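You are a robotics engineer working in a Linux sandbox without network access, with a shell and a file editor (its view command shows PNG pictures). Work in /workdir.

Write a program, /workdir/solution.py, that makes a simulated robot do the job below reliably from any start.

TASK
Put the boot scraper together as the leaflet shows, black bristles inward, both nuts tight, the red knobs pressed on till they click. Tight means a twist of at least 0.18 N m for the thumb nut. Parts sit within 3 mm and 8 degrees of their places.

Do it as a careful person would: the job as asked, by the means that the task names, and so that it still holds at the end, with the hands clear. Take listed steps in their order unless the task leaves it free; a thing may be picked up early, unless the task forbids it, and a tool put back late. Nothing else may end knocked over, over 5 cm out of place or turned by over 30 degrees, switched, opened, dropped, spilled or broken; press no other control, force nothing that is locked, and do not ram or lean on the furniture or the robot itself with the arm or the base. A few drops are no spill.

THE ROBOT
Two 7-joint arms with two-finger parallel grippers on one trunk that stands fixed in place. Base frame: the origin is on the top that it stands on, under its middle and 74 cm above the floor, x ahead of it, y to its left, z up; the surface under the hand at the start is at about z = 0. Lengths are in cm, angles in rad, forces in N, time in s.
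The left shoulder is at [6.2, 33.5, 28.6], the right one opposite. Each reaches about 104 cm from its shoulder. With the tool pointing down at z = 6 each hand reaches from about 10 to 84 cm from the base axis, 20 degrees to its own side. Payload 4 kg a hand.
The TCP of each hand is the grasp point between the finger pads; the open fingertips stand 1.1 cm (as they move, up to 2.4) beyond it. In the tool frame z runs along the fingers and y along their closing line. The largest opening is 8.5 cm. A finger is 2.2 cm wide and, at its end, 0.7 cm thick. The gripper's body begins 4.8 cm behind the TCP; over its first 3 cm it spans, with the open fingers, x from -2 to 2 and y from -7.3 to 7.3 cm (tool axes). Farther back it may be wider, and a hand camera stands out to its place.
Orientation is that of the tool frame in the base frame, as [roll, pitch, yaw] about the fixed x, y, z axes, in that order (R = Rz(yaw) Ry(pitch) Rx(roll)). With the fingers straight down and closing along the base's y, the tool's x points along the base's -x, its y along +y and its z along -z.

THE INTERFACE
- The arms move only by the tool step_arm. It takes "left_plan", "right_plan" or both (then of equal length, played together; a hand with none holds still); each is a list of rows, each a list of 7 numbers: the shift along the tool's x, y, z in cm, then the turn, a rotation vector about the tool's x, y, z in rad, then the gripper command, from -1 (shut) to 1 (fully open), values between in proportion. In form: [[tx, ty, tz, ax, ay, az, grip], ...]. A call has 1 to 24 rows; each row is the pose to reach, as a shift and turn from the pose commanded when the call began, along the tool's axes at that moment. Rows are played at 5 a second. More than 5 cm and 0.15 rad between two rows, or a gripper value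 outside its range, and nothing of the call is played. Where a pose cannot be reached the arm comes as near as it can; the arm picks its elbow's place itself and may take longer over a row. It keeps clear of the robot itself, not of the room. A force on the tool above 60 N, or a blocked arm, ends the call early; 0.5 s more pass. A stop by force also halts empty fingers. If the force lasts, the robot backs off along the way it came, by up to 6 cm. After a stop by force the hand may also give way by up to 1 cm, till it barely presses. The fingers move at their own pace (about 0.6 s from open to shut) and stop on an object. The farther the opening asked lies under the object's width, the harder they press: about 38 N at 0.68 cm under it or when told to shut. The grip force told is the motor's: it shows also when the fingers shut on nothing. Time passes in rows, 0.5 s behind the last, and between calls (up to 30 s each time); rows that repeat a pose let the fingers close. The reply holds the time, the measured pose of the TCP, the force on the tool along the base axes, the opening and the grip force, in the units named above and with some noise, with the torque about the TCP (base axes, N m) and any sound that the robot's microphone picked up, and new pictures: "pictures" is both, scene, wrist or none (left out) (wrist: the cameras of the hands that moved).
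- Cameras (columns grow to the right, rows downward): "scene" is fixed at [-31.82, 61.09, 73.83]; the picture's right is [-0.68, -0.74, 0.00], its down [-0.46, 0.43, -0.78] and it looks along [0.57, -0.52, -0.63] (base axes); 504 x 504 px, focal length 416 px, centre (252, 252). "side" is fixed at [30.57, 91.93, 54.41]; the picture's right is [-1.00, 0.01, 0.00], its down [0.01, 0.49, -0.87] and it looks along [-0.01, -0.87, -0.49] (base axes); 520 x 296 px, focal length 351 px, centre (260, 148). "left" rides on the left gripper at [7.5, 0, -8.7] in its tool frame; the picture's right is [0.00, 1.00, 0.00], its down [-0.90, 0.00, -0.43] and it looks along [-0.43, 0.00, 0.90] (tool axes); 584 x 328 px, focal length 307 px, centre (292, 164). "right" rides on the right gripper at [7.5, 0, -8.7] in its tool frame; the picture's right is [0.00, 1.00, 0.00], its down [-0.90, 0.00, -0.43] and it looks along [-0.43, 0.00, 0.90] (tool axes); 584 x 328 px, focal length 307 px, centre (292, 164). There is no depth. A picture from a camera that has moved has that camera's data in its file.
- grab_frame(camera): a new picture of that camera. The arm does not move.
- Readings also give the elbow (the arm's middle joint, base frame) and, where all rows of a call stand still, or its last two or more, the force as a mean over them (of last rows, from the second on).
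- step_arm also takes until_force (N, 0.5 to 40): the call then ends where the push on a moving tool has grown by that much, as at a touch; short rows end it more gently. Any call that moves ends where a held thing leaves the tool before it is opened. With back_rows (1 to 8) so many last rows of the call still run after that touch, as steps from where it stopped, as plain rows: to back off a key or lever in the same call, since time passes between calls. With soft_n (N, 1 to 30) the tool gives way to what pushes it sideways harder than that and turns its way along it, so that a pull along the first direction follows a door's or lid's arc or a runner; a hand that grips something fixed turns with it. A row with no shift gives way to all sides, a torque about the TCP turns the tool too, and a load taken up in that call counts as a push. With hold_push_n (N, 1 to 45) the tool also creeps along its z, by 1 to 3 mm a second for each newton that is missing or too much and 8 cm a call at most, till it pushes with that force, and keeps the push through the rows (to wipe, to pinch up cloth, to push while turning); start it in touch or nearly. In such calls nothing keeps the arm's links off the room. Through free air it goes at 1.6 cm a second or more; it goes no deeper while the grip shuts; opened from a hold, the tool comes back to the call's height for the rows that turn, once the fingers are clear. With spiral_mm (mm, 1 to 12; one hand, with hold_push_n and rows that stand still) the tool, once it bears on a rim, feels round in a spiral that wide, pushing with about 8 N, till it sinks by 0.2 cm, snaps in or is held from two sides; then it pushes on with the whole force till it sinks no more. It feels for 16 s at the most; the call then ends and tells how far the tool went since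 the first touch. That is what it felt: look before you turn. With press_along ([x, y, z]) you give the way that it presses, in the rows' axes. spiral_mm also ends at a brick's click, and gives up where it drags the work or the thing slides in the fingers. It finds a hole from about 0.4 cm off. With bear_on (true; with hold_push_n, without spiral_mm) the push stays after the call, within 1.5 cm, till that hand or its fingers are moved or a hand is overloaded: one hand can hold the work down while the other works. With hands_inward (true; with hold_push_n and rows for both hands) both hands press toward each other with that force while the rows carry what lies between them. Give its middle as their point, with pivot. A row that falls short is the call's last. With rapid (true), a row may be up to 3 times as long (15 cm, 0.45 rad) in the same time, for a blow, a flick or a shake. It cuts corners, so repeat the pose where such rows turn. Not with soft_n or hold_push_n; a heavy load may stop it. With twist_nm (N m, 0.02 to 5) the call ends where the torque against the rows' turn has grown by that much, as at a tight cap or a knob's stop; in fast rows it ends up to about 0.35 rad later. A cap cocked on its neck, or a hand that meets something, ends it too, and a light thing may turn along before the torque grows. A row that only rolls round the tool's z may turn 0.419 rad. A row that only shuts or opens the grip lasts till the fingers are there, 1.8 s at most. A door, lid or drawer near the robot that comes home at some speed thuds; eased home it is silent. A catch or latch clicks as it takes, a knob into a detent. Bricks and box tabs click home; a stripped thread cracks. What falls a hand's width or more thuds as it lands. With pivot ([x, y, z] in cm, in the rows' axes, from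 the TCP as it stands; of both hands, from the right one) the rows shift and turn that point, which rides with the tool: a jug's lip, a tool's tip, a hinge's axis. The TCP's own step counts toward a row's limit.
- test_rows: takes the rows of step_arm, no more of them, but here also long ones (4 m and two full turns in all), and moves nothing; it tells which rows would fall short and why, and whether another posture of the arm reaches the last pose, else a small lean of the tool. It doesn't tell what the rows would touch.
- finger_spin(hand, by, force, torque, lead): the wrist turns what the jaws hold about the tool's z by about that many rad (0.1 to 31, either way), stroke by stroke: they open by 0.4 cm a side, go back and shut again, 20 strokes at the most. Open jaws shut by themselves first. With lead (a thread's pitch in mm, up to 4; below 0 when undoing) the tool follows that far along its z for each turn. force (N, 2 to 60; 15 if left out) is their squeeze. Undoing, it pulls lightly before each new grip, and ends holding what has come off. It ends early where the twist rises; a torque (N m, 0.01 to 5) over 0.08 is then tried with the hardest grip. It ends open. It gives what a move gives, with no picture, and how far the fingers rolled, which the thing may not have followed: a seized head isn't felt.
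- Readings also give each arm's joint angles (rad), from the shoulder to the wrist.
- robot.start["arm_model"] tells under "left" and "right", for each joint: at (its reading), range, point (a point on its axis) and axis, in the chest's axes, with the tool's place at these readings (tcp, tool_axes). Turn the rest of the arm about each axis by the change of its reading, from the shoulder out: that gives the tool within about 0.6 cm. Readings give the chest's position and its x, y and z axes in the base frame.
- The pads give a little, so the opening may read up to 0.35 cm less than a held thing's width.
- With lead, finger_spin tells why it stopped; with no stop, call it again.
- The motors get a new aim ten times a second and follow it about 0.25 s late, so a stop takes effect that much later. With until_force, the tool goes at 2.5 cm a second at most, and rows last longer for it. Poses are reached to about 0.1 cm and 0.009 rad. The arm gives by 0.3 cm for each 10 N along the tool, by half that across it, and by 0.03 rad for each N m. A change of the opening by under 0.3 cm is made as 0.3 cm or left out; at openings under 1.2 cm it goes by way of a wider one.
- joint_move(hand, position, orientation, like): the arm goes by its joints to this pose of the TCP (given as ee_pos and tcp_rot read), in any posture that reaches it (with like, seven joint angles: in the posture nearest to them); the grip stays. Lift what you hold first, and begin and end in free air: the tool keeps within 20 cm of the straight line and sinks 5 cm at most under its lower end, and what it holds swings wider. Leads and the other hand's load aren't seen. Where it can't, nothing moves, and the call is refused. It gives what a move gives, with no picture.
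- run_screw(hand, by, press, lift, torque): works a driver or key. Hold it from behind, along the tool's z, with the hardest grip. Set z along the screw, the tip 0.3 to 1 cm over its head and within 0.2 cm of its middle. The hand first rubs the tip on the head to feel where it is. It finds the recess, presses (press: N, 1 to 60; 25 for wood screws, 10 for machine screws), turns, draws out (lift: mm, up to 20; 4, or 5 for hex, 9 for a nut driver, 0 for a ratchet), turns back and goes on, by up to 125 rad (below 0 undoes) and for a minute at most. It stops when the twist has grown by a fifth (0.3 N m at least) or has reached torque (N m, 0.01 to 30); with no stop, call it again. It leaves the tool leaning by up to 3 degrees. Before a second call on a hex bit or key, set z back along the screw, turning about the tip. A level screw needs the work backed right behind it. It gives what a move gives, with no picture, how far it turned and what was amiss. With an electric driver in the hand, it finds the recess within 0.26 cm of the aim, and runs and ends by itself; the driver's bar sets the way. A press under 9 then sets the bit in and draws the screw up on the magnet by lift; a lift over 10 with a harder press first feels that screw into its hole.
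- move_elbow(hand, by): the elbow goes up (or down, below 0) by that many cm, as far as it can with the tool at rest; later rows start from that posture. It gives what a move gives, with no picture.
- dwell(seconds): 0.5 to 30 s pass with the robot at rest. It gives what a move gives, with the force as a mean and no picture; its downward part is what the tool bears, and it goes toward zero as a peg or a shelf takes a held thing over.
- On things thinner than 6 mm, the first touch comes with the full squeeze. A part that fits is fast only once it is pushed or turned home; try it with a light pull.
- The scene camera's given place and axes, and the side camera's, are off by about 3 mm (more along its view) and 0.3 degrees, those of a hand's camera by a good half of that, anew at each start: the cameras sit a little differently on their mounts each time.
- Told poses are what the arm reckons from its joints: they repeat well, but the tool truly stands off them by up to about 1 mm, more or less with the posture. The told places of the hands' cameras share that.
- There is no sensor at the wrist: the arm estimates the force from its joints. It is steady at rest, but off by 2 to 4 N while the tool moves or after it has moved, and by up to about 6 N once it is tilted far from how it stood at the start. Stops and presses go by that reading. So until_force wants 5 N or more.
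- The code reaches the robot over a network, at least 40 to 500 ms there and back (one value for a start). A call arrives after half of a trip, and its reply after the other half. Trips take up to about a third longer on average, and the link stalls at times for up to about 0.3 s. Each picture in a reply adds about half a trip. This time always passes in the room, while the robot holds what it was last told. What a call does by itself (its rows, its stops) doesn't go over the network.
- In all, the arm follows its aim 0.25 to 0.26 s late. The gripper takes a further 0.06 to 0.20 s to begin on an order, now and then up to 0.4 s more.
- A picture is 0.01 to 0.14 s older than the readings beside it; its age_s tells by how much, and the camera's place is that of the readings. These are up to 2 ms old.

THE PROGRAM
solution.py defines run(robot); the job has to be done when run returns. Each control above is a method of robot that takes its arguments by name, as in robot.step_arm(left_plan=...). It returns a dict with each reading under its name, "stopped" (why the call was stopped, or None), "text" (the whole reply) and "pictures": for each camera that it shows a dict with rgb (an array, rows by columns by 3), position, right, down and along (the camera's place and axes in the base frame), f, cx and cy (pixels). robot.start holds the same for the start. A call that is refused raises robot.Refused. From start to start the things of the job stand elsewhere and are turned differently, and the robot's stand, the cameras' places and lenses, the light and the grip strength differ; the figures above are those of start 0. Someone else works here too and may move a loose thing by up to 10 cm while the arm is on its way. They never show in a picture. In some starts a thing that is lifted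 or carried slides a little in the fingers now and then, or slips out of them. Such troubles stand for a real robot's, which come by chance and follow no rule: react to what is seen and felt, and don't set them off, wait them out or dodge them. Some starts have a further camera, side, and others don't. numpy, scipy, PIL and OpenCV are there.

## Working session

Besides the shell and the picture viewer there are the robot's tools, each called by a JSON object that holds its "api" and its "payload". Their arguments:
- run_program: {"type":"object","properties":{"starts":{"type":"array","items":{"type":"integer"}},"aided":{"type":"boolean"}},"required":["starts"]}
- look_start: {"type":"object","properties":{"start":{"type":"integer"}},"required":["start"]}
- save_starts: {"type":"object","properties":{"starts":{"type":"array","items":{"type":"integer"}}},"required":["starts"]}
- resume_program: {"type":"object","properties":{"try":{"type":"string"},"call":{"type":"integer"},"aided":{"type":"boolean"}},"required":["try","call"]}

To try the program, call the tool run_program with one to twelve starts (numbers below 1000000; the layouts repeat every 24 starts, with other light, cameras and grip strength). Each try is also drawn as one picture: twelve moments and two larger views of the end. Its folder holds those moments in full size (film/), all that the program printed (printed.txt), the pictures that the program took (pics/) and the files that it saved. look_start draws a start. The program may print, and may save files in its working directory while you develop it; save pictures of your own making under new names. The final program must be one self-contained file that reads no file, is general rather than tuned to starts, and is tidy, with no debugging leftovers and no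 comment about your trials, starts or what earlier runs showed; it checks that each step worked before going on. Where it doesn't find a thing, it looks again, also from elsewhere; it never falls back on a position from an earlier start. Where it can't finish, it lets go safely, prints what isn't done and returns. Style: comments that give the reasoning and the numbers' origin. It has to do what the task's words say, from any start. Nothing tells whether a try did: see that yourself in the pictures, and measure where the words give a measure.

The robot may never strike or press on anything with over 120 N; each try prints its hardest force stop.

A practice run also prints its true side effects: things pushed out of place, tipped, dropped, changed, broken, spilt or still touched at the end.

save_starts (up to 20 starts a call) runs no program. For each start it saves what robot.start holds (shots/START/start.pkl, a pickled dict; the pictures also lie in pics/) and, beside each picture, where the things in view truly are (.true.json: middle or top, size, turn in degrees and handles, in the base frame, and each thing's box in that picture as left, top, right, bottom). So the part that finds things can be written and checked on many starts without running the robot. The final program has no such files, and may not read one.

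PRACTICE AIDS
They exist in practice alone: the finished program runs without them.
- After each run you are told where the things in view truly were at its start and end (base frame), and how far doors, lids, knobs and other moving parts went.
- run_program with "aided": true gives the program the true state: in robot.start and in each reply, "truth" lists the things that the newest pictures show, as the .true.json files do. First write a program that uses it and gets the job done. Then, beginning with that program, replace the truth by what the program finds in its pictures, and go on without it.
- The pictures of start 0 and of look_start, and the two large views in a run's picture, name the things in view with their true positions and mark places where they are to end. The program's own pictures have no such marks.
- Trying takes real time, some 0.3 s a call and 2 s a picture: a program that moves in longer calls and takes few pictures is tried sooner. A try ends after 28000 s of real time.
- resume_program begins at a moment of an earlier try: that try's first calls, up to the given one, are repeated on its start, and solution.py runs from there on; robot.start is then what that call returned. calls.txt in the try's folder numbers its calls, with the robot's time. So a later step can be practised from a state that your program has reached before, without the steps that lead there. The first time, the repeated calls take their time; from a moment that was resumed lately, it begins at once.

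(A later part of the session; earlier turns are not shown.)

```bash
cd /workdir && cat dev/src/40_arms.py && cat dev/src/30_models.py
```

```text
# ------------------------------------------------------------------- arms
# Each arm is a shoulder, an elbow and a wrist joined by straight links. Lengths,
# ranges and the joints' senses are those of the robot's arm model.

UPPER_ARM, FOREARM, HAND = 42.08, 31.43, 30.95
JOINT_LOW = np.array([-3.054, -2.199, -3.054, 0.035, -3.054, -2.042, -3.054])
JOINT_HIGH = np.array([3.054, 2.199, 3.054, 2.531, 3.054, 2.042, 3.054])
JOINT_SENSE = {'left': np.array([-1, 1, 1, 1, 1, 1, 1]), 'right': np.array([1, 1, -1, 1, -1, 1, -1])}
SWIVELS = np.linspace(-1.2, 1.2, 13)  # the elbow's turn about the shoulder-wrist line; 0 is up
LINK_RADIUS, WRIST_RADIUS = 4.8, 5.5
ROW_SHIFT, ROW_TURN, ROWS = 4.0, 0.13, 24  # a little under the limits of step_arm
ROOM = 1.5  # kept free round the arm in joint moves, which are fast and don't stop at a touch
SWAY = 7.0  # in straight moves the arm picks its elbow's place itself, up to so far from the plan


class Setback(Exception):
    """A step went wrong, and may be tried again after a new look."""


class NoWay(Setback):
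    """No clear path leads there; nothing has been disturbed."""


class Slipped(Setback):
    """The held part has left the fingers."""


def forward(side, posture):
    """Elbow, wrist and tool pose for joint angles (one set or several)."""
    q = np.moveaxis(np.asarray(posture) * JOINT_SENSE[side], -1, 0)
    upper = turn(Z, q[0]) @ turn(Y, q[1]) @ turn(Z, q[2])
    fore = upper @ turn(Y, q[3])
    tool = fore @ turn(Z, q[4]) @ turn(Y, q[5]) @ turn(Z, q[6] + np.pi)
    elbow = SHOULDERS[side] + UPPER_ARM * upper[..., :3, 2]
    wrist = elbow + FOREARM * fore[..., :3, 2]
    tool[..., :3, 3] = wrist + HAND * tool[..., :3, 2]
    return elbow, wrist, tool


def ball_joint(matrix):
    """Both sets of z-y-z angles that give these rotations."""
    first = np.arctan2(matrix[..., 1, 2], matrix[..., 0, 2])
    bend = np.arccos(np.clip(matrix[..., 2, 2], -1, 1))
    last = np.arctan2(matrix[..., 2, 1], -matrix[..., 2, 0])
    return (np.stack([first, bend, last], -1),
            np.stack([first - np.copysign(np.pi, first), -bend, last - np.copysign(np.pi, last)], -1))


def postures(side, tools):
    """For each tool pose, all postures that reach it and how awkward each is.

    Like all costs in planning, the awkwardness is the joint travel in rad that is
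    worth avoiding it. It is infinite out of reach. Column k is the same family of
    postures for every pose, so it follows the arm along a short path.
    """
    reach = tools[:, :3, 3] - HAND * tools[:, :3, 2] - SHOULDERS[side]
    span, line = length(reach)[:, None, None], unit(reach)[:, None]
    cosine = (span ** 2 + UPPER_ARM ** 2 - FOREARM ** 2) / (2 * span * UPPER_ARM)
    up = unit(Z - line * line[..., 2:])
    out = np.cos(SWIVELS)[:, None] * up + np.sin(SWIVELS)[:, None] * np.cross(line, up)
    upper = np.minimum(cosine, 1) * line + np.sqrt(np.maximum(1 - cosine ** 2, 0)) * out
    fore = unit(reach[:, None] - UPPER_ARM * upper)
    hinge = np.cross(out, line)
    upper_axes = np.stack([np.cross(hinge, upper), hinge, upper], -1)
    fore_axes = np.stack([np.cross(hinge, fore), hinge, fore], -1)
    wrist_axes = np.swapaxes(fore_axes, -1, -2) @ (tools[:, None, :3, :3] * [-1, -1, 1])
    bend = angle_between(upper, fore)[..., None]
    q = np.concatenate([np.concatenate([shoulder, bend, wrist], -1)
                        for shoulder in ball_joint(upper_axes) for wrist in ball_joint(wrist_axes)], 1)
    q *= JOINT_SENSE[side]
    room = np.minimum(q - JOINT_LOW, JOINT_HIGH - q)
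    cost = (2 * np.tile(SWIVELS, 4) ** 2 + 12 * np.sum(np.maximum(0.45 - room, 0) ** 2, -1)
            + 0.3 * (q[..., 2] ** 2 + q[..., 4] ** 2))
    # The real links have small offsets, so stay 0.07 rad inside the ranges, and keep the elbow bent.
    return q, np.where((room.min(-1) > 0.07) & (q[..., 3] > 0.25), cost, np.inf)


def drawn_in(side, toward, roll):
    """The posture with the upper arm upright, the forearm level and pointing toward
    a place, and the hand hanging 40 cm over the table: above all that stands there."""
    x, y, _ = toward - SHOULDERS[side]
    return np.r_[np.array([np.arctan2(y, x), 0, 0, np.pi / 2, 0, np.pi / 2]) * JOINT_SENSE[side][:6], roll]


def effort(start, end):
    """The cost of a joint move: a fixed part, and the angle of its busiest joint."""
    return 1.0 + np.abs(end - start).max(-1)


def joint_path(start, end):
    """Postures 0.04 rad apart, which is 3 cm at the tool at the most."""
    return np.linspace(start, end, 3 + int(np.abs(end - start).max() / 0.04))


def along_line(start, end, count):
    """So many poses, evenly from one pose to another, both included."""
    part = np.linspace(0, 1, count)
    poses = start @ turn(rotation_vector(inverse(start) @ end), part)
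    poses[:, :3, 3] = start[:3, 3] + part[:, None] * (end - start)[:3, 3]
    return poses


class Arm:
    """One arm: its last readings, its clearances and its moves."""

    def __init__(self, body, side):
        self.body, self.side = body, side
        self.opening = OPEN   # as commanded; `gap` is as measured
        self.part = None      # the part that it holds,
        self.hold = None      # the tool's pose in that part's frame,
        self.first_hold = None  # the same as it was taken, or after it last slid,
        self.width = None     # and the gap that was read as the fingers shut on it
        self.mount = np.eye(4)  # the hand camera's true place, seen from its told place
        self.rest = None      # the posture in which it waits for the other arm
        self.trail = []       # the postures that its joint moves have set out from since then
        self.read(body.robot.start)

    def read(self, reply):
        self.tool = shift(*reply[self.side + '_ee_pos'])
        self.tool[:3, :3] = Rotation.from_euler('xyz', reply[self.side + '_tcp_rot']).as_matrix()
        self.posture = np.array(reply[self.side + '_joint angles'], float)
        self.twist = reply[self.side + '_moment'][2]  # the torque on the tool about the vertical
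        self.gap = float(np.clip(reply[self.side + '_finger_gap'], 0, OPEN))

    @property
    def other(self):
        return next(arm for arm in self.body.arms if arm is not self)

    @property
    def grip(self):
        return self.opening / OPEN * 2 - 1

    @property
    def is_resting(self):
        elbows, wrists, tools = forward(self.side, [self.posture, self.rest])
        return length(np.diff([elbows, wrists, tools[:, :3, 3]], axis=1)).max() < 4

    def reluctance(self, place):
        """The cost of using this arm there: it may be far off, and the other must make way."""
        return 0.12 * length(place - SHOULDERS[self.side]) + (0 if self.other.is_resting else 3)

    def shape(self, posture=None):
        """The arm as an obstacle, as it stands or in another posture."""
        elbow, wrist, tool = forward(self.side, self.posture if posture is None else posture)
        if posture is None:
            tool = self.tool
        joints = [SHOULDERS[self.side], elbow, wrist, apply(tool, -26 * Z)]
        links = [rod(ROBOT, WRIST_RADIUS, a - 4 * unit(b - a), b + 4 * unit(b - a))
                 for a, b in zip(joints, joints[1:])]
        return union(links) + (fingers(self.gap) + WRIST_BODY).at(tool)

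    def tool_path(self, path):
        """The tool's poses along a path; where it starts here, the model's error is faded out."""
        tools = forward(self.side, path)[2]
        if np.array_equal(path[0], self.posture):
            tools[:, :3, 3] += np.linspace(1, 0, len(path))[:, None] * (self.tool - tools[0])[:3, 3]
        return tools

    def link_clearance(self, path, obstacles, sway=0.0):
        """The least gap between the links and the obstacles, in these postures, if the elbow may sway."""
        elbow, wrist, _ = forward(self.side, path)
        # The first 15 cm of the upper arm are left out: they touch the arm's own column.
        upper, fore = spaced(0.4, 1, 0.1), spaced(0.85, 0, 0.13)
        points = ([SHOULDERS[self.side] + t * (elbow - SHOULDERS[self.side]) for t in upper]
                  + [wrist + t * (elbow - wrist) for t in fore])
        radii = np.r_[LINK_RADIUS + sway * np.r_[upper, fore[:-1]], WRIST_RADIUS]
        return obstacles.clearance(np.stack(points, -2), radii)

    def has_elbow_room(self, obstacles):
        return self.link_clearance(self.posture[None], obstacles) >= ROOM

    def hand_clearance(self, tools, obstacles):
        """The least gap of gripper and load in these tool poses."""
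        points, radii = gripper_balls(round(self.gap, 1))
        if self.part:
            load = apply(inverse(self.hold), self.part.kind.points[::2])
            points, radii = np.r_[points, load], np.r_[radii, np.zeros(len(load))]
        return min(obstacles.clearance(apply(tools[i:i + 4], points), radii) for i in range(0, len(tools), 4))

    def clearance(self, path, obstacles):
        """The least gap of links, gripper and load along a path of postures."""
        return min(self.link_clearance(path, obstacles), self.hand_clearance(self.tool_path(path), obstacles))

    def postures_near(self, posture, tools):
        """For each tool pose, the posture in it that is most like this one, or None."""
        options, costs = postures(self.side, tools)
        costs = costs + 6 * effort(posture, options)
        return [q[cost.argmin()] if np.isfinite(cost.min()) else None for q, cost in zip(options, costs)]

    def way_out(self, posture, obstacles):
        """The straight move, upward or back along the fingers, that gives a crowded hand ROOM.
        Returned are the posture at its end and the least gap on the way."""
        tool = self.tool_path(posture[None])[0]
        if self.hand_clearance(tool[None], obstacles) >= ROOM:
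            return posture, ROOM
        back, ways = -tool[:3, 2], [(-np.inf, posture, -np.inf)]
        for direction in (Z, back, Z + back, *(2 * Z + aside for aside in apply(turn(Z, circle(6)), X))):
            tools, least = np.array([shift(*unit(direction) * d) for d in range(1, 21)]) @ tool, ROOM
            for count, (pose, option) in enumerate(zip(tools, self.postures_near(posture, tools))):
                if option is None or np.abs(option - posture).max() > 1:
                    break
                gap = self.hand_clearance(pose[None], obstacles)
                least = min(least, gap)
                if gap >= ROOM:
                    ways.append((20 * min(least, 0.6) - count, option, least))
                    break
        return max(ways, key=lambda way: way[0])[1:]

    def waypoints(self, end, shifts):
        """Postures near an end of a route: with the tool so shifted, and drawn in as at rest."""
        tools = np.array([shift(*offset) for offset in shifts]) @ self.tool_path(end[None])
        near = [posture for posture in self.postures_near(end, tools) if posture is not None]
        return near + [drawn_in(self.side, forward(self.side, end)[1], end[6])]

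    def route(self, goal, obstacles, refused):
        """The quickest clear chain of joint moves to a posture, or None.

        Besides going straight, the arm may rise before it sets off, come down from above, or
        draw itself in and swing round. At a pinch it steps aside, or goes back the way it came.
        """
        nodes = [self.posture, goal]
        nodes += [posture for end in nodes for posture in self.waypoints(end, np.outer((5, 12, 22, 32), Z))]
        usual, aside = len(nodes), apply(turn(Z, circle(6)), (8, 0, 4))
        nodes += [posture for end in nodes[:2] for posture in self.waypoints(end, aside)] + [self.rest] + self.trail
        first_gap = min(ROOM, self.clearance(self.posture[None], obstacles))

        def is_clear(i, j):
            """An arm that is still short of room has 0.2 rad in which to gain it."""
            path = joint_path(nodes[i], nodes[j])
            early = min(5, len(path) - 1) if i == 0 else 0
            return (not any(np.abs(path - middle).max(1).min() < 0.15 for middle in refused)
                    and self.clearance(path[:early + 1], obstacles) >= first_gap - 0.3
                    and self.clearance(path[early:], obstacles) >= ROOM - 0.3)

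        def price(i, j):
            """A load is best carried a short way, and low."""
            places = forward(self.side, joint_path(nodes[i], nodes[j]))[2][:, :3, 3]
            carried = length(np.diff(places, axis=0)).sum() if self.part else 0
            return effort(nodes[i], nodes[j]) + 0.05 * carried + 5 * (j >= usual)

        # A* search; a move is only checked once it is the most promising one.
        queue, reached = [(0.0, 0.0, [0])], set()
        while queue:
            _, cost, chain = heapq.heappop(queue)
            last = chain[-1]
            if last in reached or (last != 0 and not is_clear(chain[-2], last)):
                continue
            if last == 1:
                return [step for i, j in zip(chain, chain[1:]) for step in self.legs(nodes[i], nodes[j])]
            reached.add(last)
            for i in set(range(len(nodes))) - reached:
                spent = cost + price(last, i)
                heapq.heappush(queue, (spent + (i != 1) * effort(nodes[i], goal), spent, chain + [i]))
        return None

    def legs(self, start, end):
        """A joint move, halved till joint_move takes it as it is: it won't stray
        20 cm from the straight line, nor sink 5 cm under its ends."""
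        places = forward(self.side, joint_path(start, end))[2][:, :3, 3]
        stray = length(places[:, None] - np.linspace(places[0], places[-1], 20)).min(1).max()
        if stray < 15 and places[:, 2].min() > places[[0, -1], 2].min() - 3:
            return [end]
        return self.legs(start, (start + end) / 2) + self.legs((start + end) / 2, end)

    def extend_trail(self):
        """Notes the present posture, and forgets any loop that has led back to it."""
        before = itertools.takewhile(lambda posture: np.abs(posture - self.posture).max() > 0.1, self.trail)
        self.trail = [] if self.is_resting else [*before, self.posture]

    def swing(self, posture, obstacles):
        """Goes to a posture by joint moves through free air."""
        refused = []
        while len(refused) < 4 and (chain := self.route(posture, obstacles, refused)):
            try:
                for step in chain:
                    self.extend_trail()
                    tool = forward(self.side, step)[2]
                    reply = self.body.call(
                        'joint_move', hand=self.side, position=tool[:3, 3].tolist(), like=step.tolist(),
                        orientation=Rotation.from_matrix(tool[:3, :3]).as_euler('xyz').tolist())
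                    self.check_load()
                    if reply['stopped']:
                        raise Setback('the arm was stopped on its way: ' + reply['stopped'])
                return
            except NoWay:
                refused.append((self.posture + step) / 2)
        raise NoWay('no clear way for the %s arm' % self.side)

    def travel(self, posture, obstacles):
        """Goes to a posture. Where an end is crowded, the hand leaves it or comes to it
        straight and slowly, ready to stop at a touch."""
        def creep(goal):
            if self.slide(forward(self.side, goal)[2], until_force=15):
                raise Setback('the %s hand met something on its way' % self.side)

        entry, gap = self.way_out(posture, obstacles)
        if gap < 0.1:
            raise NoWay('no room for the %s hand' % self.side)
        departure = self.way_out(self.posture, obstacles)[0]
        if departure is not self.posture:
            creep(departure)
        self.swing(entry, obstacles)
        if entry is not posture:
            creep(posture)

    def check_load(self):
        if self.part:
            self.part.pose = self.tool @ inverse(self.hold)
            if self.gap < max(self.width - 1.0, self.width / 3):
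                part, self.part = self.part, None
                part.is_lost = True
                raise Slipped('a %s slipped from the fingers' % part.kind.name)

    def rows(self, poses):
        """Rows of step_arm for these tool poses."""
        steps = inverse(self.tool) @ np.array(poses)
        return np.c_[steps[:, :3, 3], rotation_vector(steps), np.full(len(steps), self.grip)].round(5).tolist()

    def play(self, rows, **options):
        """One call of step_arm; tells why it stopped, if it did."""
        reply = self.body.call('step_arm', **{self.side + '_plan': rows}, **options)
        self.check_load()
        if 'blocked' in (reply['stopped'] or ''):
            raise Setback('the %s arm was blocked' % self.side)
        return reply['stopped']

    def stay(self, count, **options):
        """So many rows without a move, for the fingers or for a push."""
        return self.play(self.rows([self.tool] * count), **options)

    def roll_to(self, goal, **options):
        """Only rolls about the tool's z, to the roll of a pose; tells why it stopped, if it did.
        The elbow swings along, the more so the faster; at one pace both ways it doesn't wander off."""
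        angles = spaced(0, rotation_vector(inverse(self.tool) @ goal)[2] or 0.001, 0.15)[1:]
        return self.play([[0, 0, 0, 0, 0, float(angle), self.grip] for angle in angles], **options)

    def slide(self, goal, step=ROW_SHIFT, **options):
        """Goes straight to a tool pose; tells why it stopped, if it did."""
        while True:
            rows = max(length((goal - self.tool)[:3, 3]) / step,
                       length(rotation_vector(inverse(self.tool) @ goal)) / ROW_TURN)
            poses = along_line(self.tool, goal, int(rows) + 2)[1:]
            stopped = self.play(self.rows(poses[:ROWS]), **options)
            if stopped or len(poses) <= ROWS:
                return stopped
            if length((poses[ROWS - 1] - self.tool)[:3, 3]) > 2:
                raise Setback('the %s arm fell short' % self.side)

    def can_slide(self, *goals):
        reply = self.body.robot.test_rows(**{self.side + '_plan': self.rows(goals)})
        return 'fall short' not in reply['text']

    def open_to(self, opening):
        self.opening = float(np.clip(opening, 0, OPEN))
        self.stay(2)

    def let_go(self, opening):
        self.part = None
        self.open_to(opening)


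class Body:
    """The robot: both arms, kept up to date with every reply."""

    def __init__(self, robot):
        self.robot = robot
        self.reply = robot.start
        self.arms = [Arm(self, side) for side in SHOULDERS]
        self.clicks = 0  # how many have been heard

    def call(self, name, **arguments):
        try:
            self.reply = getattr(self.robot, name)(**arguments)
        except self.robot.Refused as refusal:
            raise NoWay('the robot refused a move (%s)' % refusal) from None
        self.clicks += bool(re.search('heard:.*(snap|click)', self.reply['text']))
        for arm in self.arms:
            arm.read(self.reply)
        return self.reply


# ----------------------------------------------------------------- models
# All sizes were measured in close pictures from the hand cameras.

# The scraper's frame: origin on the table under the plate's middle, x along the
# sole brushes and toward the leaflet, y along the line of the two posts.
BOARD_X, BOARD_Y, BOARD_TOP = 17.0, 44.0, 1.2
PLATE_X, PLATE_Y, PLATE_TOP = 10.4, 14.4, 2.4
LEDGE_TOP, STUD_X, STUD_TOP, PIN_Y = 3.4, 8.4, 5.2, 5.5
SOLE_PITCH, SOLE_END = 5.0, 7.43
POST_Y, PEDESTAL_TOP, POST_TOP, TIP_TOP = 12.2, 7.4, 14.3, 15.4


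def scraper_base():
    solids = [box(GREEN, PLATE_X, PLATE_Y, (BOARD_TOP, PLATE_TOP))]
    for s in SIGNS:
        solids += [box(GREEN, (s * 7.55, s * 9.27), 7.0, (PLATE_TOP, LEDGE_TOP)),
                   peg(STEEL, 0.3, s * STUD_X, 0, LEDGE_TOP, STUD_TOP),
                   box(GREEN, 1.08, 1.08, (PLATE_TOP, PEDESTAL_TOP)).at(shift(0, s * POST_Y, 0)),
                   box(GREEN, 0.59, 0.59, (PEDESTAL_TOP, POST_TOP)).at(shift(0, s * POST_Y, 0)),
                   peg(STEEL, 0.37, 0, s * POST_Y, POST_TOP, TIP_TOP)]
        for t in SIGNS:
            solids.append(peg(STEEL, 0.29, s * STUD_X, t * PIN_Y, LEDGE_TOP, 4.1))
            solids += [box(GREEN, (s * 4.5, s * 5.9), (y + t * 1.66, y + t * 2.0), (PLATE_TOP, 3.05))
                       for y in (-SOLE_PITCH, 0, SOLE_PITCH)]
    return union(solids)


BASE = scraper_base()
# The board bears two pairs of rails for the bars and two pegs for the nuts.
BOARD = union([box(PLANK, BOARD_X, BOARD_Y, (-1, BOARD_TOP))]
              + [box(WOOD, x, (y - 0.36, y + 0.36), (BOARD_TOP, 2.0))
                 for x in ((3.4, 7.9), (9.5, 14.0)) for y in (23.5, 30.5)]
              + [peg(WOOD, radius, -12.5, y, BOARD_TOP, top)
                 for radius, top in ((0.6, 1.5), (0.2, 2.4)) for y in (-21, -27)])
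WALL_X = 38.0
TABLE_TOP = box(TABLE, (-60, WALL_X), 90, (-4, 0))
# Keep-out zones of the work station: the leaflet, an A-frame 42 wide whose front
# rises 26.5 over 14.5 from the board's edge; the wall behind it; and the laundry
# basket, 13 high, beyond the board's left end.
LEAFLET = (box(OTHER, (0, 30.4), 21.2, (-3, 0)).at(shift(17.4, 0, 0) @ turn(Y, -61 * DEG))
           + box(OTHER, (31.5, WALL_X), 21.2, (0, 26.5)))
STATION = (LEAFLET + box(OTHER, (WALL_X, WALL_X + 20), 150, (-4, 150))
           + box(OTHER, (-18, 13), (45, 64), (0, 13)))

# Each part's long axis is its x, and z is up when it sits on the scraper.
SOLE_SHAPE = (box(WOOD, SOLE_END, 1.58, (0, 0.95)) + box(WOOD, 6.17, 1.58, (0.95, 1.9))
              + box(BROWN, 5.7, 1.28, (1.9, 4.36)))
BAR_SHAPE = (box(STEEL, 7.0, (-1.0, 1.9), (0, 0.29))
             + union(box(STEEL, (s * 2.82, s * 7.0), (1.56, 1.9), (0.29, 3.0)) for s in SIGNS)
             + union(peg(HOLE, 0.33, x, 0, -0.005, 0.295) for x in (-PIN_Y, 0, PIN_Y)))
NUT_SHAPE = (peg(BRASS, 1.31, 0, 0, 0.58, 1.6) + peg(BRASS, 0.75, 0, 0, 0, 0.58)
             + peg(HOLE, 0.3, 0, 0, -0.005, 1.605))
SIDE_SHAPE = (box(WOOD, 5.49, 1.3, 1.68) + box(BLACK, 5.1, (1.3, 3.85), 1.3)
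              + box(HOLE, 0.65, 0.65, 1.685))
KNOB_SHAPE = (peg(RED, 1.28, 0, 0, 0, 1.76) + peg(RED, 0.87, 0, 0, 1.76, 2.09)
              + peg(HOLE, 0.42, 0, 0, -0.005, 1.1))

# The robot's own fixed parts, in its base frame: the mast with its foot and
# bracket, and the two arms' columns.
MAST = (peg(ROBOT, 4.7, 0, 0, 0, 5) + peg(ROBOT, 3.8, 0, 0, 5, 9)
        + box(ROBOT, (-12, 8.2), 2.7, (8.5, 12)) + rod(ROBOT, 1.8, (0, 0, 10), (-20, 0, 90)))
SHOULDERS = {'left': np.array([6.0, 33.0, 28.58]), 'right': np.array([6.0, -33.0, 28.58])}
COLUMNS = union(peg(ROBOT, 4.7, x, y, 0, 22) + peg(ROBOT, 6.0, x, y, 22, z + 4.6)
                for x, y, z in SHOULDERS.values())
# The robot keeps the fingers' linkage farther off these than their size asks, as test_rows tells.
SELF_GUARD = peg(ROBOT, 5.4, 0, 0, 4.5, 10) + union(peg(ROBOT, 6.4, x, y, 5, 15) for x, y, _ in SHOULDERS.values())

# The gripper, in the tool frame.
OPEN, PAD_LENGTH, PAD_HALF = 8.5, 3.75, 1.1
CAMERA = frame((-0.43, 0, 0.903), Y, (7.51, 0, -8.675))
WRIST_BODY = (peg(ROBOT, 3.9, 0, 0, -26, -10) + box(ROBOT, (-5.5, -3), 1.7, (-12, -8.2))
              + box(ROBOT, (3.7, 9.8), 1.8, (-12.5, -8.2))
              + box(ROBOT, (3.7, 8), 4.5, (-16.5, -13.5)))


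def fingertip(gap):
    """How far the tips stand beyond the TCP: each finger swings on a 5.7 cm link."""
    return 1.08 + 0.95 * (np.sqrt(5.715 ** 2 - (gap / 2 - 0.49) ** 2) - 4.3)


def fingers(gap):
    """The palm and, for each side, pad, finger, knuckle, inner and outer link."""
    def link(half_width, start, end):
        start, end = np.r_[0, start], np.r_[0, end]
        return box(ROBOT, half_width, 0.65, (0, length(end - start))).at(frame(end - start, X, start))

    tip, y = fingertip(gap), gap / 2
    solids = [box(ROBOT, 2.0, 3.8, (-10, -6.5)), box(ROBOT, 1.5, 2.0, (-6.5, -4.8))]
    for s in SIGNS:
        solids += [box(ROBOT, PAD_HALF, (s * y, s * (y + 0.7)), (tip - PAD_LENGTH, tip)),
                   box(ROBOT, 0.8, (s * (y + 0.7), s * (y + 1.35)), (tip - 4.5, tip - 0.6)),
                   box(ROBOT, 1.4, (s * y, s * (y + 2.9)), (tip - 5.6, tip - 4.45)),
                   link(1.8, (s * (y + 0.7), tip - 4.7), (s * 1.3, -8.5)),
                   link(1.5, (s * (y + 2.4), tip - 4.9), (s * (5.75 + 0.09 * gap), -6.9 - 0.3 * gap))]
    return union(solids)


@functools.lru_cache(None)
def gripper_balls(gap):
    """Points and radii that stand for the gripper in clearance tests.

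    They lie densely on the fingertips, which work among thin pins. Elsewhere
    they are sparse and have a radius to make up for it.
    """
    shape = fingers(gap)
    at_tip = shape.poses[:, 2, 3] > fingertip(gap) - 3
    clouds = shape[at_tip].surface(0.75), shape[~at_tip].surface(1.6), WRIST_BODY.surface(3.0)
    radii = np.repeat([0, 0.1, 0.5], [len(cloud) for cloud in clouds])
    return np.concatenate(clouds), radii
```

```bash
cd /workdir && cat dev/src/60_parts.py && grep -n "" runs/026_start246/log.txt | awk -F: '$2+0>1325 && $2+0<1480' | cut -c1-260 | head -90
```

```text
# ------------------------------------------------------------------ parts

GRID_STEP = 0.8
FINE = (0.4, 0.3, 0.2, 0.15)  # how far each round of a fine fit looks for edges


def spread_axes():
    """26 attitudes whose z axes cover the sphere, at most 28 degrees from any direction."""
    return [frame(z, X, (0, 0, 0)) for z in itertools.product((-1, 0, 1), repeat=3) if any(z)]


def mean_over(image, weights):
    """The weighted mean of each cell's surroundings."""
    return cv2.filter2D(image.astype(np.float32), -1, weights / np.abs(weights).sum(), borderType=cv2.BORDER_CONSTANT)


class Kind:
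    """What is known of one kind of part, in its own frame."""

    def __init__(self, name, shape, key, count, twins, is_round=False, smooth=()):
        self.name, self.shape, self.count, self.is_round = name, shape, count, is_round
        self.key = shape[key:key + 1]  # the solid whose paint tells the part from all else
        self.paint = shape.paints[key]
        self.twins = np.array(twins)   # the turns that leave it as it is
        self.outline = Outline(shape, 0.25 if is_round else 0.5, smooth)
        self.points = shape[shape.paints != HOLE].surface(0.6)
        rolls = [turn(Z, end) @ turn(X, roll) for end in circle(3 - len(twins)) for roll in circle(4)]
        self.attitudes = spread_axes() if is_round else rolls

    def middle(self, pose):
        return apply(pose, self.outline.middle)

    def nearest_twin(self, pose, other):
        """Of the poses that look like this one, the one that is turned most like another."""
        if self.is_round:
            return frame(pose[:3, 2], other[:3, 0], pose[:3, 3])
        twins = pose @ self.twins
        return twins[length(rotation_vector(inverse(other) @ twins)).argmin()]

    def apart(self, pose, other):
        """The distance and the angle between two poses of the part."""
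        pose = self.nearest_twin(pose, other)
        return length(self.middle(pose) - self.middle(other)), length(rotation_vector(inverse(other) @ pose))

    def is_at(self, pose, place):
        """Whether a pose is within the task's 3 mm and 8 degrees of a place. The round parts
        sit on pins, which keep them upright; their tilt shows too poorly to ask as much."""
        distance, angle = self.apart(pose, place)
        return distance < 0.3 and angle < (15 if self.is_round else 6) * DEG

    def evidence(self, pose, sight):
        """How much better a picture is explained with the part there than without.

        Colours count per 25 px of area and edges per 3 px of length. Of the edges
        that should show, a third are matched by chance. Holes count once more, against
        the paint round them: they are small, but they tell which way up a part is.
        """
        pixels, paint, area = sight.cover(self.shape.at(pose))
        expected, found = self.outline.support(pose, sight)
        holes = sight.view.odds(HOLE, self.shape.paints[0], pixels[paint == HOLE]).clip(-0.5)
        return (sight.odds(paint, pixels).sum() + 3 * holes.sum()) * area / 25 + (found - expected / 3) / 3

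    def key_odds(self, pose, sight):
        """The odds for the key paint, per pixel that should have it."""
        pixels, paint, _ = sight.cover(self.shape.at(pose))
        return sight.key_odds(self.paint, pixels[paint == self.paint])

    def shows(self, pose, sights):
        """Whether the part is there, going by the share of its edges that show and by its
        key paint. Small parts, with their knurls and glare, show fewer edges."""
        odds = np.concatenate([self.key_odds(pose, sight) for sight in sights])
        return len(odds) > 40 and self.outline.share(pose, sights) + odds.mean() / 10 > (0.5 if self.is_round else 0.7)

    def is_gone(self, pose, sight):
        """Whether a picture that should show the key paint well shows next to none of it."""
        odds = self.key_odds(pose, sight)
        return len(odds) > 200 and np.percentile(odds, 85) < -1

    def rested(self, pose, supports):
        """The pose raised or lowered by the gap between the part and what is next to it."""
        return shift(0, 0, -supports.clearance(apply(pose, self.points))) @ pose

    def fit(self, pose, sights, supports, reaches, tilt=0.5):
        """Fits a part at rest, which touches its support and tilts by about so much more."""
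        for reach in reaches:
            prior = belief(self.rested(pose, supports), (3, 3, 0.03 + reach / 8), (tilt, tilt, 0.5))
            pose = self.outline.fit(pose, sights, [reach], prior)
        return pose

    def ranked(self, poses, sights):
        """Pairs of evidence and pose, the best first."""
        return sorted(((sum(self.evidence(pose, sight) for sight in sights), pose) for pose in poses),
                      key=lambda result: -result[0])

    def refit(self, expected, sights):
        """The best pose, from two sides or more, of a part that may be higher or lower than expected, or askew."""
        twists = [np.r_[rise * Z, 0, 0, 0] for rise in (-0.5, 0, 0.5, 1.0)]
        twists += [np.r_[rise * Z, 0.12 * s * axis] for rise in (0, 0.5) for s in SIGNS for axis in (X, Y)]
        guesses = [twisted(expected, twist, self.middle(expected)) for twist in twists]
        return self.ranked((self.outline.fit(pose, sights, FINE, belief(pose, (0.3,) * 3, (0.1,) * 3))
                            for pose in guesses), sights)[0]

    def polish(self, pose, sights, supports):
        """Further fits of a long part. Its edges run side by side, and one is easily taken for the
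        next, so they start from places round it, and from the tilts of a part on the board's edge."""
        axes = flattened(pose, self.middle(pose))
        along, across = levelled(pose)[:3, :2].T
        shifts = [0 * X] + [s * d for s in SIGNS for d in (0.6 * along, 1.2 * along, 0.5 * across)]
        level = self.ranked((self.fit(shift(*d) @ axes, sights, supports, FINE, 0.001) for d in shifts), sights)
        guesses = [pose] + [twisted(pose, np.r_[0, 0, 0, s * tilt * axis], self.middle(pose))
                            for tilt in (0.12, 0.24) for s in SIGNS for axis in (along, across)]
        tilted = self.ranked((self.fit(self.rested(guess, supports), sights, supports, (0.7, *FINE))
                              for guess in guesses), sights)
        if len(sights) > 1:
            tilted.append(self.refit(pose, sights))
        # More freedom always fits a little better, so a tilt has to earn 1 % more.
        return level + [(0.99 * evidence, pose) for evidence, pose in tilted]

    def identify(self, seed, sights, supports):
        """The pose near a seed that the pictures bear out best, and its lead in evidence
        over the best pose that lies another way up."""
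        supports = supports.near(seed[:3, 3], 14)
        guesses = [self.rested(self.rested(seed @ attitude @ shift(*-self.key.poses[0, :3, 3]), supports), supports)
                   for attitude in self.attitudes]
        if self.is_round:
            results = self.ranked((self.fit(pose, sights, supports, (0.8, 0.5, 0.3)) for pose in guesses), sights)
            guesses = []
            for _, pose in results:
                if all(self.apart(pose, other)[1] > 0.3 for other in guesses):
                    guesses.append(pose)
            results = self.ranked((self.fit(pose, sights, supports, FINE) for pose in guesses[:5]), sights)
        else:
            # Held level at first, the fit can't be led astray by bristles.
            results = self.ranked((self.fit(pose, sights, supports, (1.5, 1.0, 0.6, 0.4), 0.001)
                                   for pose in guesses), sights)
            for _ in range(3):
                evidence, best = results[0]
                results = sorted(results + self.polish(best, sights, supports), key=lambda result: -result[0])
                if results[0][0] - evidence < 0.02 * abs(evidence):
                    break
        evidence, best = results[0]
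        rivals = [e for e, pose in results if self.apart(pose, best)[1] > 0.6]
        return best, evidence - max(rivals + [0])

    def seeds(self, sights, ground, grid):
        """Places and headings at which the key paint shows, the likeliest first.

        The grid is a block of points (height, x, y), GRID_STEP apart along x and y.
        """
        points, total, seen = grid.reshape(-1, 3), 0, 0
        for sight in sights:
            pixels, depth = sight.view.project(points)
            shows = sight.unhidden(pixels, depth)
            total += shows * np.maximum(sight.key_odds(self.paint, pixels), -1.5)
            seen += shows
        odds = (total / (seen + 0.3)).reshape(grid.shape[:3])
        headings = circle(1 if self.is_round else 36)[:18]
        cells = GRID_STEP * np.moveaxis(np.mgrid[-13:14, -13:14], 0, -1)
        merit = []
        for heading in headings:
            inside = self.key.halves[0, :2] - 0.3 - np.abs(cells @ turn(Z, heading)[:2, :2])
            kernel, border = np.clip(inside / GRID_STEP + 0.2, 0, 1).prod(-1), np.abs(inside.min(-1) + 2.5) < 0.8
            # A part's paint ends at its border, unlike that of the floor or of a shadow.
            merit.append([mean_over(layer, kernel) - np.maximum(mean_over(layer, border), 0) for layer in odds])
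        merit = np.array(merit)
        while merit.max() > 0.1:
            heading, *cell = np.unravel_index(merit.argmax(), merit.shape)
            seed = shift(*grid[tuple(cell)]) @ turn(Z, headings[heading])
            seed[:3, :3] = ground[:3, :3] @ seed[:3, :3]
            yield seed
            near = np.abs(apply(inverse(seed), grid[0].reshape(-1, 3))[:, :2]) < self.key.halves[0, :2] + 1.2
            merit[:, :, near.all(1).reshape(grid.shape[1:3])] = 0


SAME, HALF_Z, HALF_Y = np.eye(4), turn(Z, np.pi), turn(Y, np.pi)
SOLE = Kind('sole brush', SOLE_SHAPE, 2, 3, [SAME, HALF_Z], smooth=[2])
BAR = Kind('clamp bar', BAR_SHAPE, 0, 2, [SAME])
NUT = Kind('thumb nut', NUT_SHAPE, 0, 2, [SAME], is_round=True)
SIDE = Kind('side brush', SIDE_SHAPE, 1, 4, [SAME, HALF_Y], smooth=[1])
KNOB = Kind('red knob', KNOB_SHAPE, 0, 2, [SAME], is_round=True, smooth=[1])
KINDS = SOLE, SIDE, BAR, KNOB, NUT
887:1327.4       step_ r 9 {'until_force': 15} [ 25.9  -22.36  11.9 ] F [ 1.7  0.  -1.9] Mz -0.46 gap 2.59 el [ 23. -34.  67.] 
888:1327.4     view 113_hand
889:1327.4    in hand moved [ 0.03 -0.02  0.05] [ 0.17 -0.67  0.05] err [ 0.11  0.01 -0.13] tilt 1/1
890:1330.0       joint r 0 {'dq': 0.04} [ 25.88 -22.39  23.88] F [ 2.4 -1.1 -3.2] Mz -0.41 gap 2.59 el [ 14. -37.  70.] 
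891:1334.5       joint r 0 {'dq': 0.0} [34.58 22.62 20.71] F [ 2.3  0.2 -0.7] Mz -0.17 gap 2.59 el [24. -9. 58.] 
892:1334.5 insert seat 11 right slant 18 open +1.4
893:1334.5     view 114_hand
894:1334.5    in hand moved [-0.03 -0.02 -0.06] [0.03 0.25 0.01] err [ 0.07 -0.01 -0.06] tilt 0/1
895:1334.5    base_in -> [ 0.02  0.07  0.07  0.08  0.02 -0.07] cpu 0.0
896:1336.4       step_ r 1 {'until_force': 12} [34.63 22.69 19.32] F [ 3.   0.6 -0.7] Mz -0.12 gap 2.59 el [24. -9. 58.] 
897:1336.4     view 115_hand
898:1336.4    in hand moved [0.03 0.01 0.01] [-0.43  0.22 -0.14] err [ 0.   -0.01 -0.05] tilt 1/1
899:1336.4    base_in -> [ 0.01  0.08  0.08  0.09  0.06 -0.1 ] cpu 0.0
900:1337.9       step_ r 1 {'until_force': 12} [34.6  22.79 18.97] F [ 3.1  0.6 -0.5] Mz -0.17 gap 2.59 el [24. -8. 58.] 
901:1339.6       step_ r 5 {'until_force': 8.0} [34.64 22.75 18.33] F [ 3.1 -0.3 -0.4] Mz -0.28 gap 2.59 el [24. -8. 58.] stopped in row 5 (right hand): the force on the tool changed by as much as was asked; the commanded pose now lies on the row's line, as fa
902:1341.3       step_ r 5 {'hold_push_n': 10} [34.59 22.73 17.41] F [-0.8 -5.   7.3] Mz 0.0 gap 2.59 el [24. -8. 57.] heard: snap
903:1341.3    insert -> True off [ 0.01  0.1  -0.06] cpu 0.6
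904:1343.1       step_ r 2 {} [34.59 22.72 17.4 ] F [ 1.4  0.9 -0.5] Mz -0.06 gap 3.96 el [24. -8. 57.] 
905:1346.2       step_ r 7 {'until_force': 20} [34.61 22.75 22.84] F [ 1.6  0.8 -2.3] Mz -0.43 gap 3.96 el [23. -9. 58.] 
906:1346.2     view 116_fit
907:1350.0       joint r 0 {'dq': 0.01} [ 54.37 -30.68  33.87] F [ 1.4  1.3 -1.2] Mz -0.09 gap 3.96 el [ 22. -34.  67.] 
908:1353.2       joint r 0 {'dq': 0.14} [ 21.94 -60.69  40.04] F [ 2.4  1.4 -1.6] Mz -0.35 gap 3.96 el [  6. -33.  71.] 
909:1356.0       joint l 0 {'dq': 0.03} [36.09 27.79 26.43] F [-2.2  1.2  1.8] Mz 0.27 gap 6.59 el [15. 35. 70.] 
910:1356.0     view 117_confirm
911:1356.0    base_in -> [ 0.08  0.09  0.14  0.5   0.23 -0.14] cpu 0.1
912:1359.2       joint l 0 {'dq': 0.01} [38.1  20.   26.32] F [-2.6 -1.6  0.6] Mz -0.08 gap 6.59 el [23. 25. 66.] 
913:1359.2     view 118_confirm
914:1359.2    base_in -> [ 0.09  0.08  0.13  0.48  0.15 -0.07] cpu 0.1
915:1362.4       joint l 0 {'dq': 0.08} [30.09 19.37 26.23] F [-0.7 -1.4  0.3] Mz 0.17 gap 6.59 el [ 7. 32. 71.] 
916:1362.4     view 119_confirm
917:1362.4    base_in -> [ 0.07  0.07  0.1   0.42  0.14 -0.06] cpu 0.1
918:1362.4    confirm -> False red knob err [ 0.05 -0.05  0.07] tilt 0/0 cpu 1.6
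919:1362.4    fit SETBACK a red knob doesn't sit in its place
920:1362.4    move SETBACK a red knob doesn't sit in its place
921:1362.4 PRINT Setback: a red knob doesn't sit in its place.
922:1362.4 survey 
923:1366.1       joint l 0 {'dq': 0.01} [29.95 39.83 32.83] F [-1.8 -0.2  1. ] Mz 0.07 gap 6.59 el [-7. 39. 68.] 
924:1366.1     view 120_survey
925:1368.0       joint l 0 {'dq': 0.02} [25.85 28.92 33.27] F [-1.3 -0.9  0.5] Mz 0.08 gap 6.59 el [-14.  41.  65.] 
926:1368.0     view 121_survey
927:1371.7       joint l 0 {'dq': 0.05} [22.25  1.09 31.01] F [-1.6 -1.5  0.8] Mz 0.13 gap 6.59 el [ 8. 27. 70.] 
928:1371.7     view 122_survey
929:1373.9       joint l 0 {'dq': 0.07} [27.96 -5.34 33.33] F [ 0.  -0.2  0.7] Mz 0.04 gap 6.59 el [ 8. 30. 71.] 
930:1373.9     view 123_survey
931:1377.6       joint l 0 {'dq': 0.17} [44.38 33.   36.18] F [-1.9 -1.   1.8] Mz 0.05 gap 6.59 el [ 8. 33. 71.] 
932:1381.5       joint l 0 {'dq': 0.69} [22.01 60.72 40.  ] F [-2.  -1.1  1.7] Mz 0.01 gap 6.59 el [ 6. 33. 71.] 
933:1384.0       joint r 0 {'dq': 0.0} [ 29.89 -36.19  32.81] F [ 2.4 -0.7 -1.5] Mz -0.2 gap 3.96 el [ -3. -28.  69.] 
934:1384.0     view 124_survey
935:1387.8       joint r 0 {'dq': 0.12} [ 23.69 -41.47  30.87] F [ 1.3  0.4 -0.4] Mz -0.34 gap 3.96 el [  4. -31.  71.] 
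936:1387.8     view 125_survey
937:1390.1       joint r 0 {'dq': 0.02} [ 45.78 -33.09  30.06] F [ 2.2 -0.8 -2.4] Mz -0.13 gap 3.96 el [ 16. -37.  69.] 
938:1390.1     view 126_survey
939:1392.5       joint r 0 {'dq': 0.04} [ 24.27 -19.33  30.01] F [ 2.2 -0.2 -0.2] Mz -0.15 gap 3.96 el [  0. -33.  70.] 
940:1392.5     view 127_survey
941:1392.5    survey -> base [34.05 10.84  0.  ] missing [0, 0, 0, 0, 0] cpu 7.5
942:1392.5 examine red knob at [-0.  12.2 15.4] tilt 1
943:1401.1       joint r 0 {'dq': 0.37} [ 21.95 -60.73  40.04] F [ 2.   1.2 -2. ] Mz -0.26 gap 3.96 el [  6. -33.  71.] 
944:1403.9       joint l 0 {'dq': 0.01} [35.52 23.03 26.4 ] F [-2.3 -0.3  0.7] Mz 0.1 gap 6.59 el [14. 31. 70.] 
945:1403.9     view 128_examine
946:1406.4       joint l 0 {'dq': 0.11} [32.01 21.02 26.15] F [-2.  -0.4  0.7] Mz -0.07 gap 6.59 el [ 6. 33. 71.] 
947:1406.4     view 129_examine
948:1406.4    examine -> red knob at [-0.  12.3 15.2] tilt 2 err [ 0.06 -0.06 -0.15] tilt 2/0 cpu 0.8
949:1406.4 press 
950:1409.0       step_ l 2 {} [31.98 21.06 26.12] F [-1.3 -1.   0.7] Mz 0.01 gap 0.00 el [ 6. 33. 71.] 
951:1410.8       joint l 0 {'dq': 0.07} [34.09 23.11 22.91] F [-1.7 -1.9  0.1] Mz 0.04 gap 0.00 el [ 9. 32. 71.] 
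952:1410.8     view 130_press
953:1410.8    base_in -> [ 0.03  0.08  0.02  0.07 -0.05 -0.05] cpu 0.0
954:1414.8       step_ l 13 {'until_force': 8.0} [34.1  22.99 18.82] F [-1.  -0.8  0.7] Mz 0.11 gap 0.00 el [11. 31. 70.] stopped in row 13 (left hand): the force on the tool changed by as much as was asked; the commanded pose now lies on the row's line, as fa
955:1417.0       step_ l 8 {'hold_push_n': 20} [34.11 22.99 18.8 ] F [-5.5  0.9 19.7] Mz 0.12 gap 0.00 el [11. 31. 70.] 
956:1419.3       step_ l 8 {'hold_push_n': 30} [34.12 22.98 18.8 ] F [-8.1  1.9 29.8] Mz 0.11 gap 0.00 el [11. 31. 70.] 
957:1421.5       step_ l 8 {'hold_push_n': 38} [34.12 22.98 18.79] F [-9.8  2.5 37.2] Mz 0.13 gap 0.00 el [11. 31. 70.] 
958:1423.8       step_ l 8 {'hold_push_n': 45} [34.13 22.98 18.79] F [-11.4   3.1  44.6] Mz 0.12 gap 0.00 el [11. 31. 70.] 
959:1425.4       step_ l 5 {} [34.12 22.98 18.79] F [-11.5   3.6  51.2] Mz 0.13 gap 0.00 el [11. 31. 70.] 
960:1426.5       step_ l 2 {} [34.09 23.24 23.53] F [-2.4 -1.6 -0.1] Mz 0.02 gap 0.00 el [ 9. 32. 71.] 
961:1426.5    press SETBACK a knob doesn't click
962:1426.5 PRINT Setback: a knob doesn't click.
963:1426.5 survey 
964:1428.4       joint l 0 {'dq': 0.01} [30.46 41.87 33.23] F [-0.9 -0.1  0.7] Mz -0.06 gap 0.00 el [-6. 35. 69.] 
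965:1428.4     view 131_survey
966:1430.3       joint l 0 {'dq': 0.01} [26.4  31.07 33.35] F [-2.6 -0.7 -0.2] Mz 0.26 gap 0.00 el [-14.  34.  66.] 
967:1430.3     view 132_survey
968:1433.5       joint l 0 {'dq': 0.03} [24.17  0.35 31.21] F [-1.  -1.4 -0.9] Mz -0.02 gap 0.00 el [15. 24. 69.] 
969:1433.5     view 133_survey
970:1436.2       joint l 0 {'dq': 0.04} [30.09 -4.89 33.35] F [-1.4 -0.5 -1.1] Mz 0.12 gap 0.00 el [10. 28. 70.] 
971:1436.2     view 134_survey
972:1439.8       joint l 0 {'dq': 0.01} [44.58 33.06 36.32] F [-0.2 -1.2  0.8] Mz 0.25 gap 0.00 el [ 9. 33. 71.] 
973:1442.9       joint l 0 {'dq': 0.21} [21.9  60.73 40.  ] F [-1.3 -0.8 -0.5] Mz 0.06 gap 0.00 el [ 6. 33. 71.] 
974:1445.2       joint r 0 {'dq': 0.0} [ 32.97 -33.18  33.17] F [ 2.4  0.6 -1.7] Mz -0.2 gap 3.96 el [ -1. -32.  70.] 
975:1445.2     view 135_survey
976:1445.2    survey -> base [34.01 10.85  0.  ] missing [0, 0, 0, 0, 0] cpu 1.3
```

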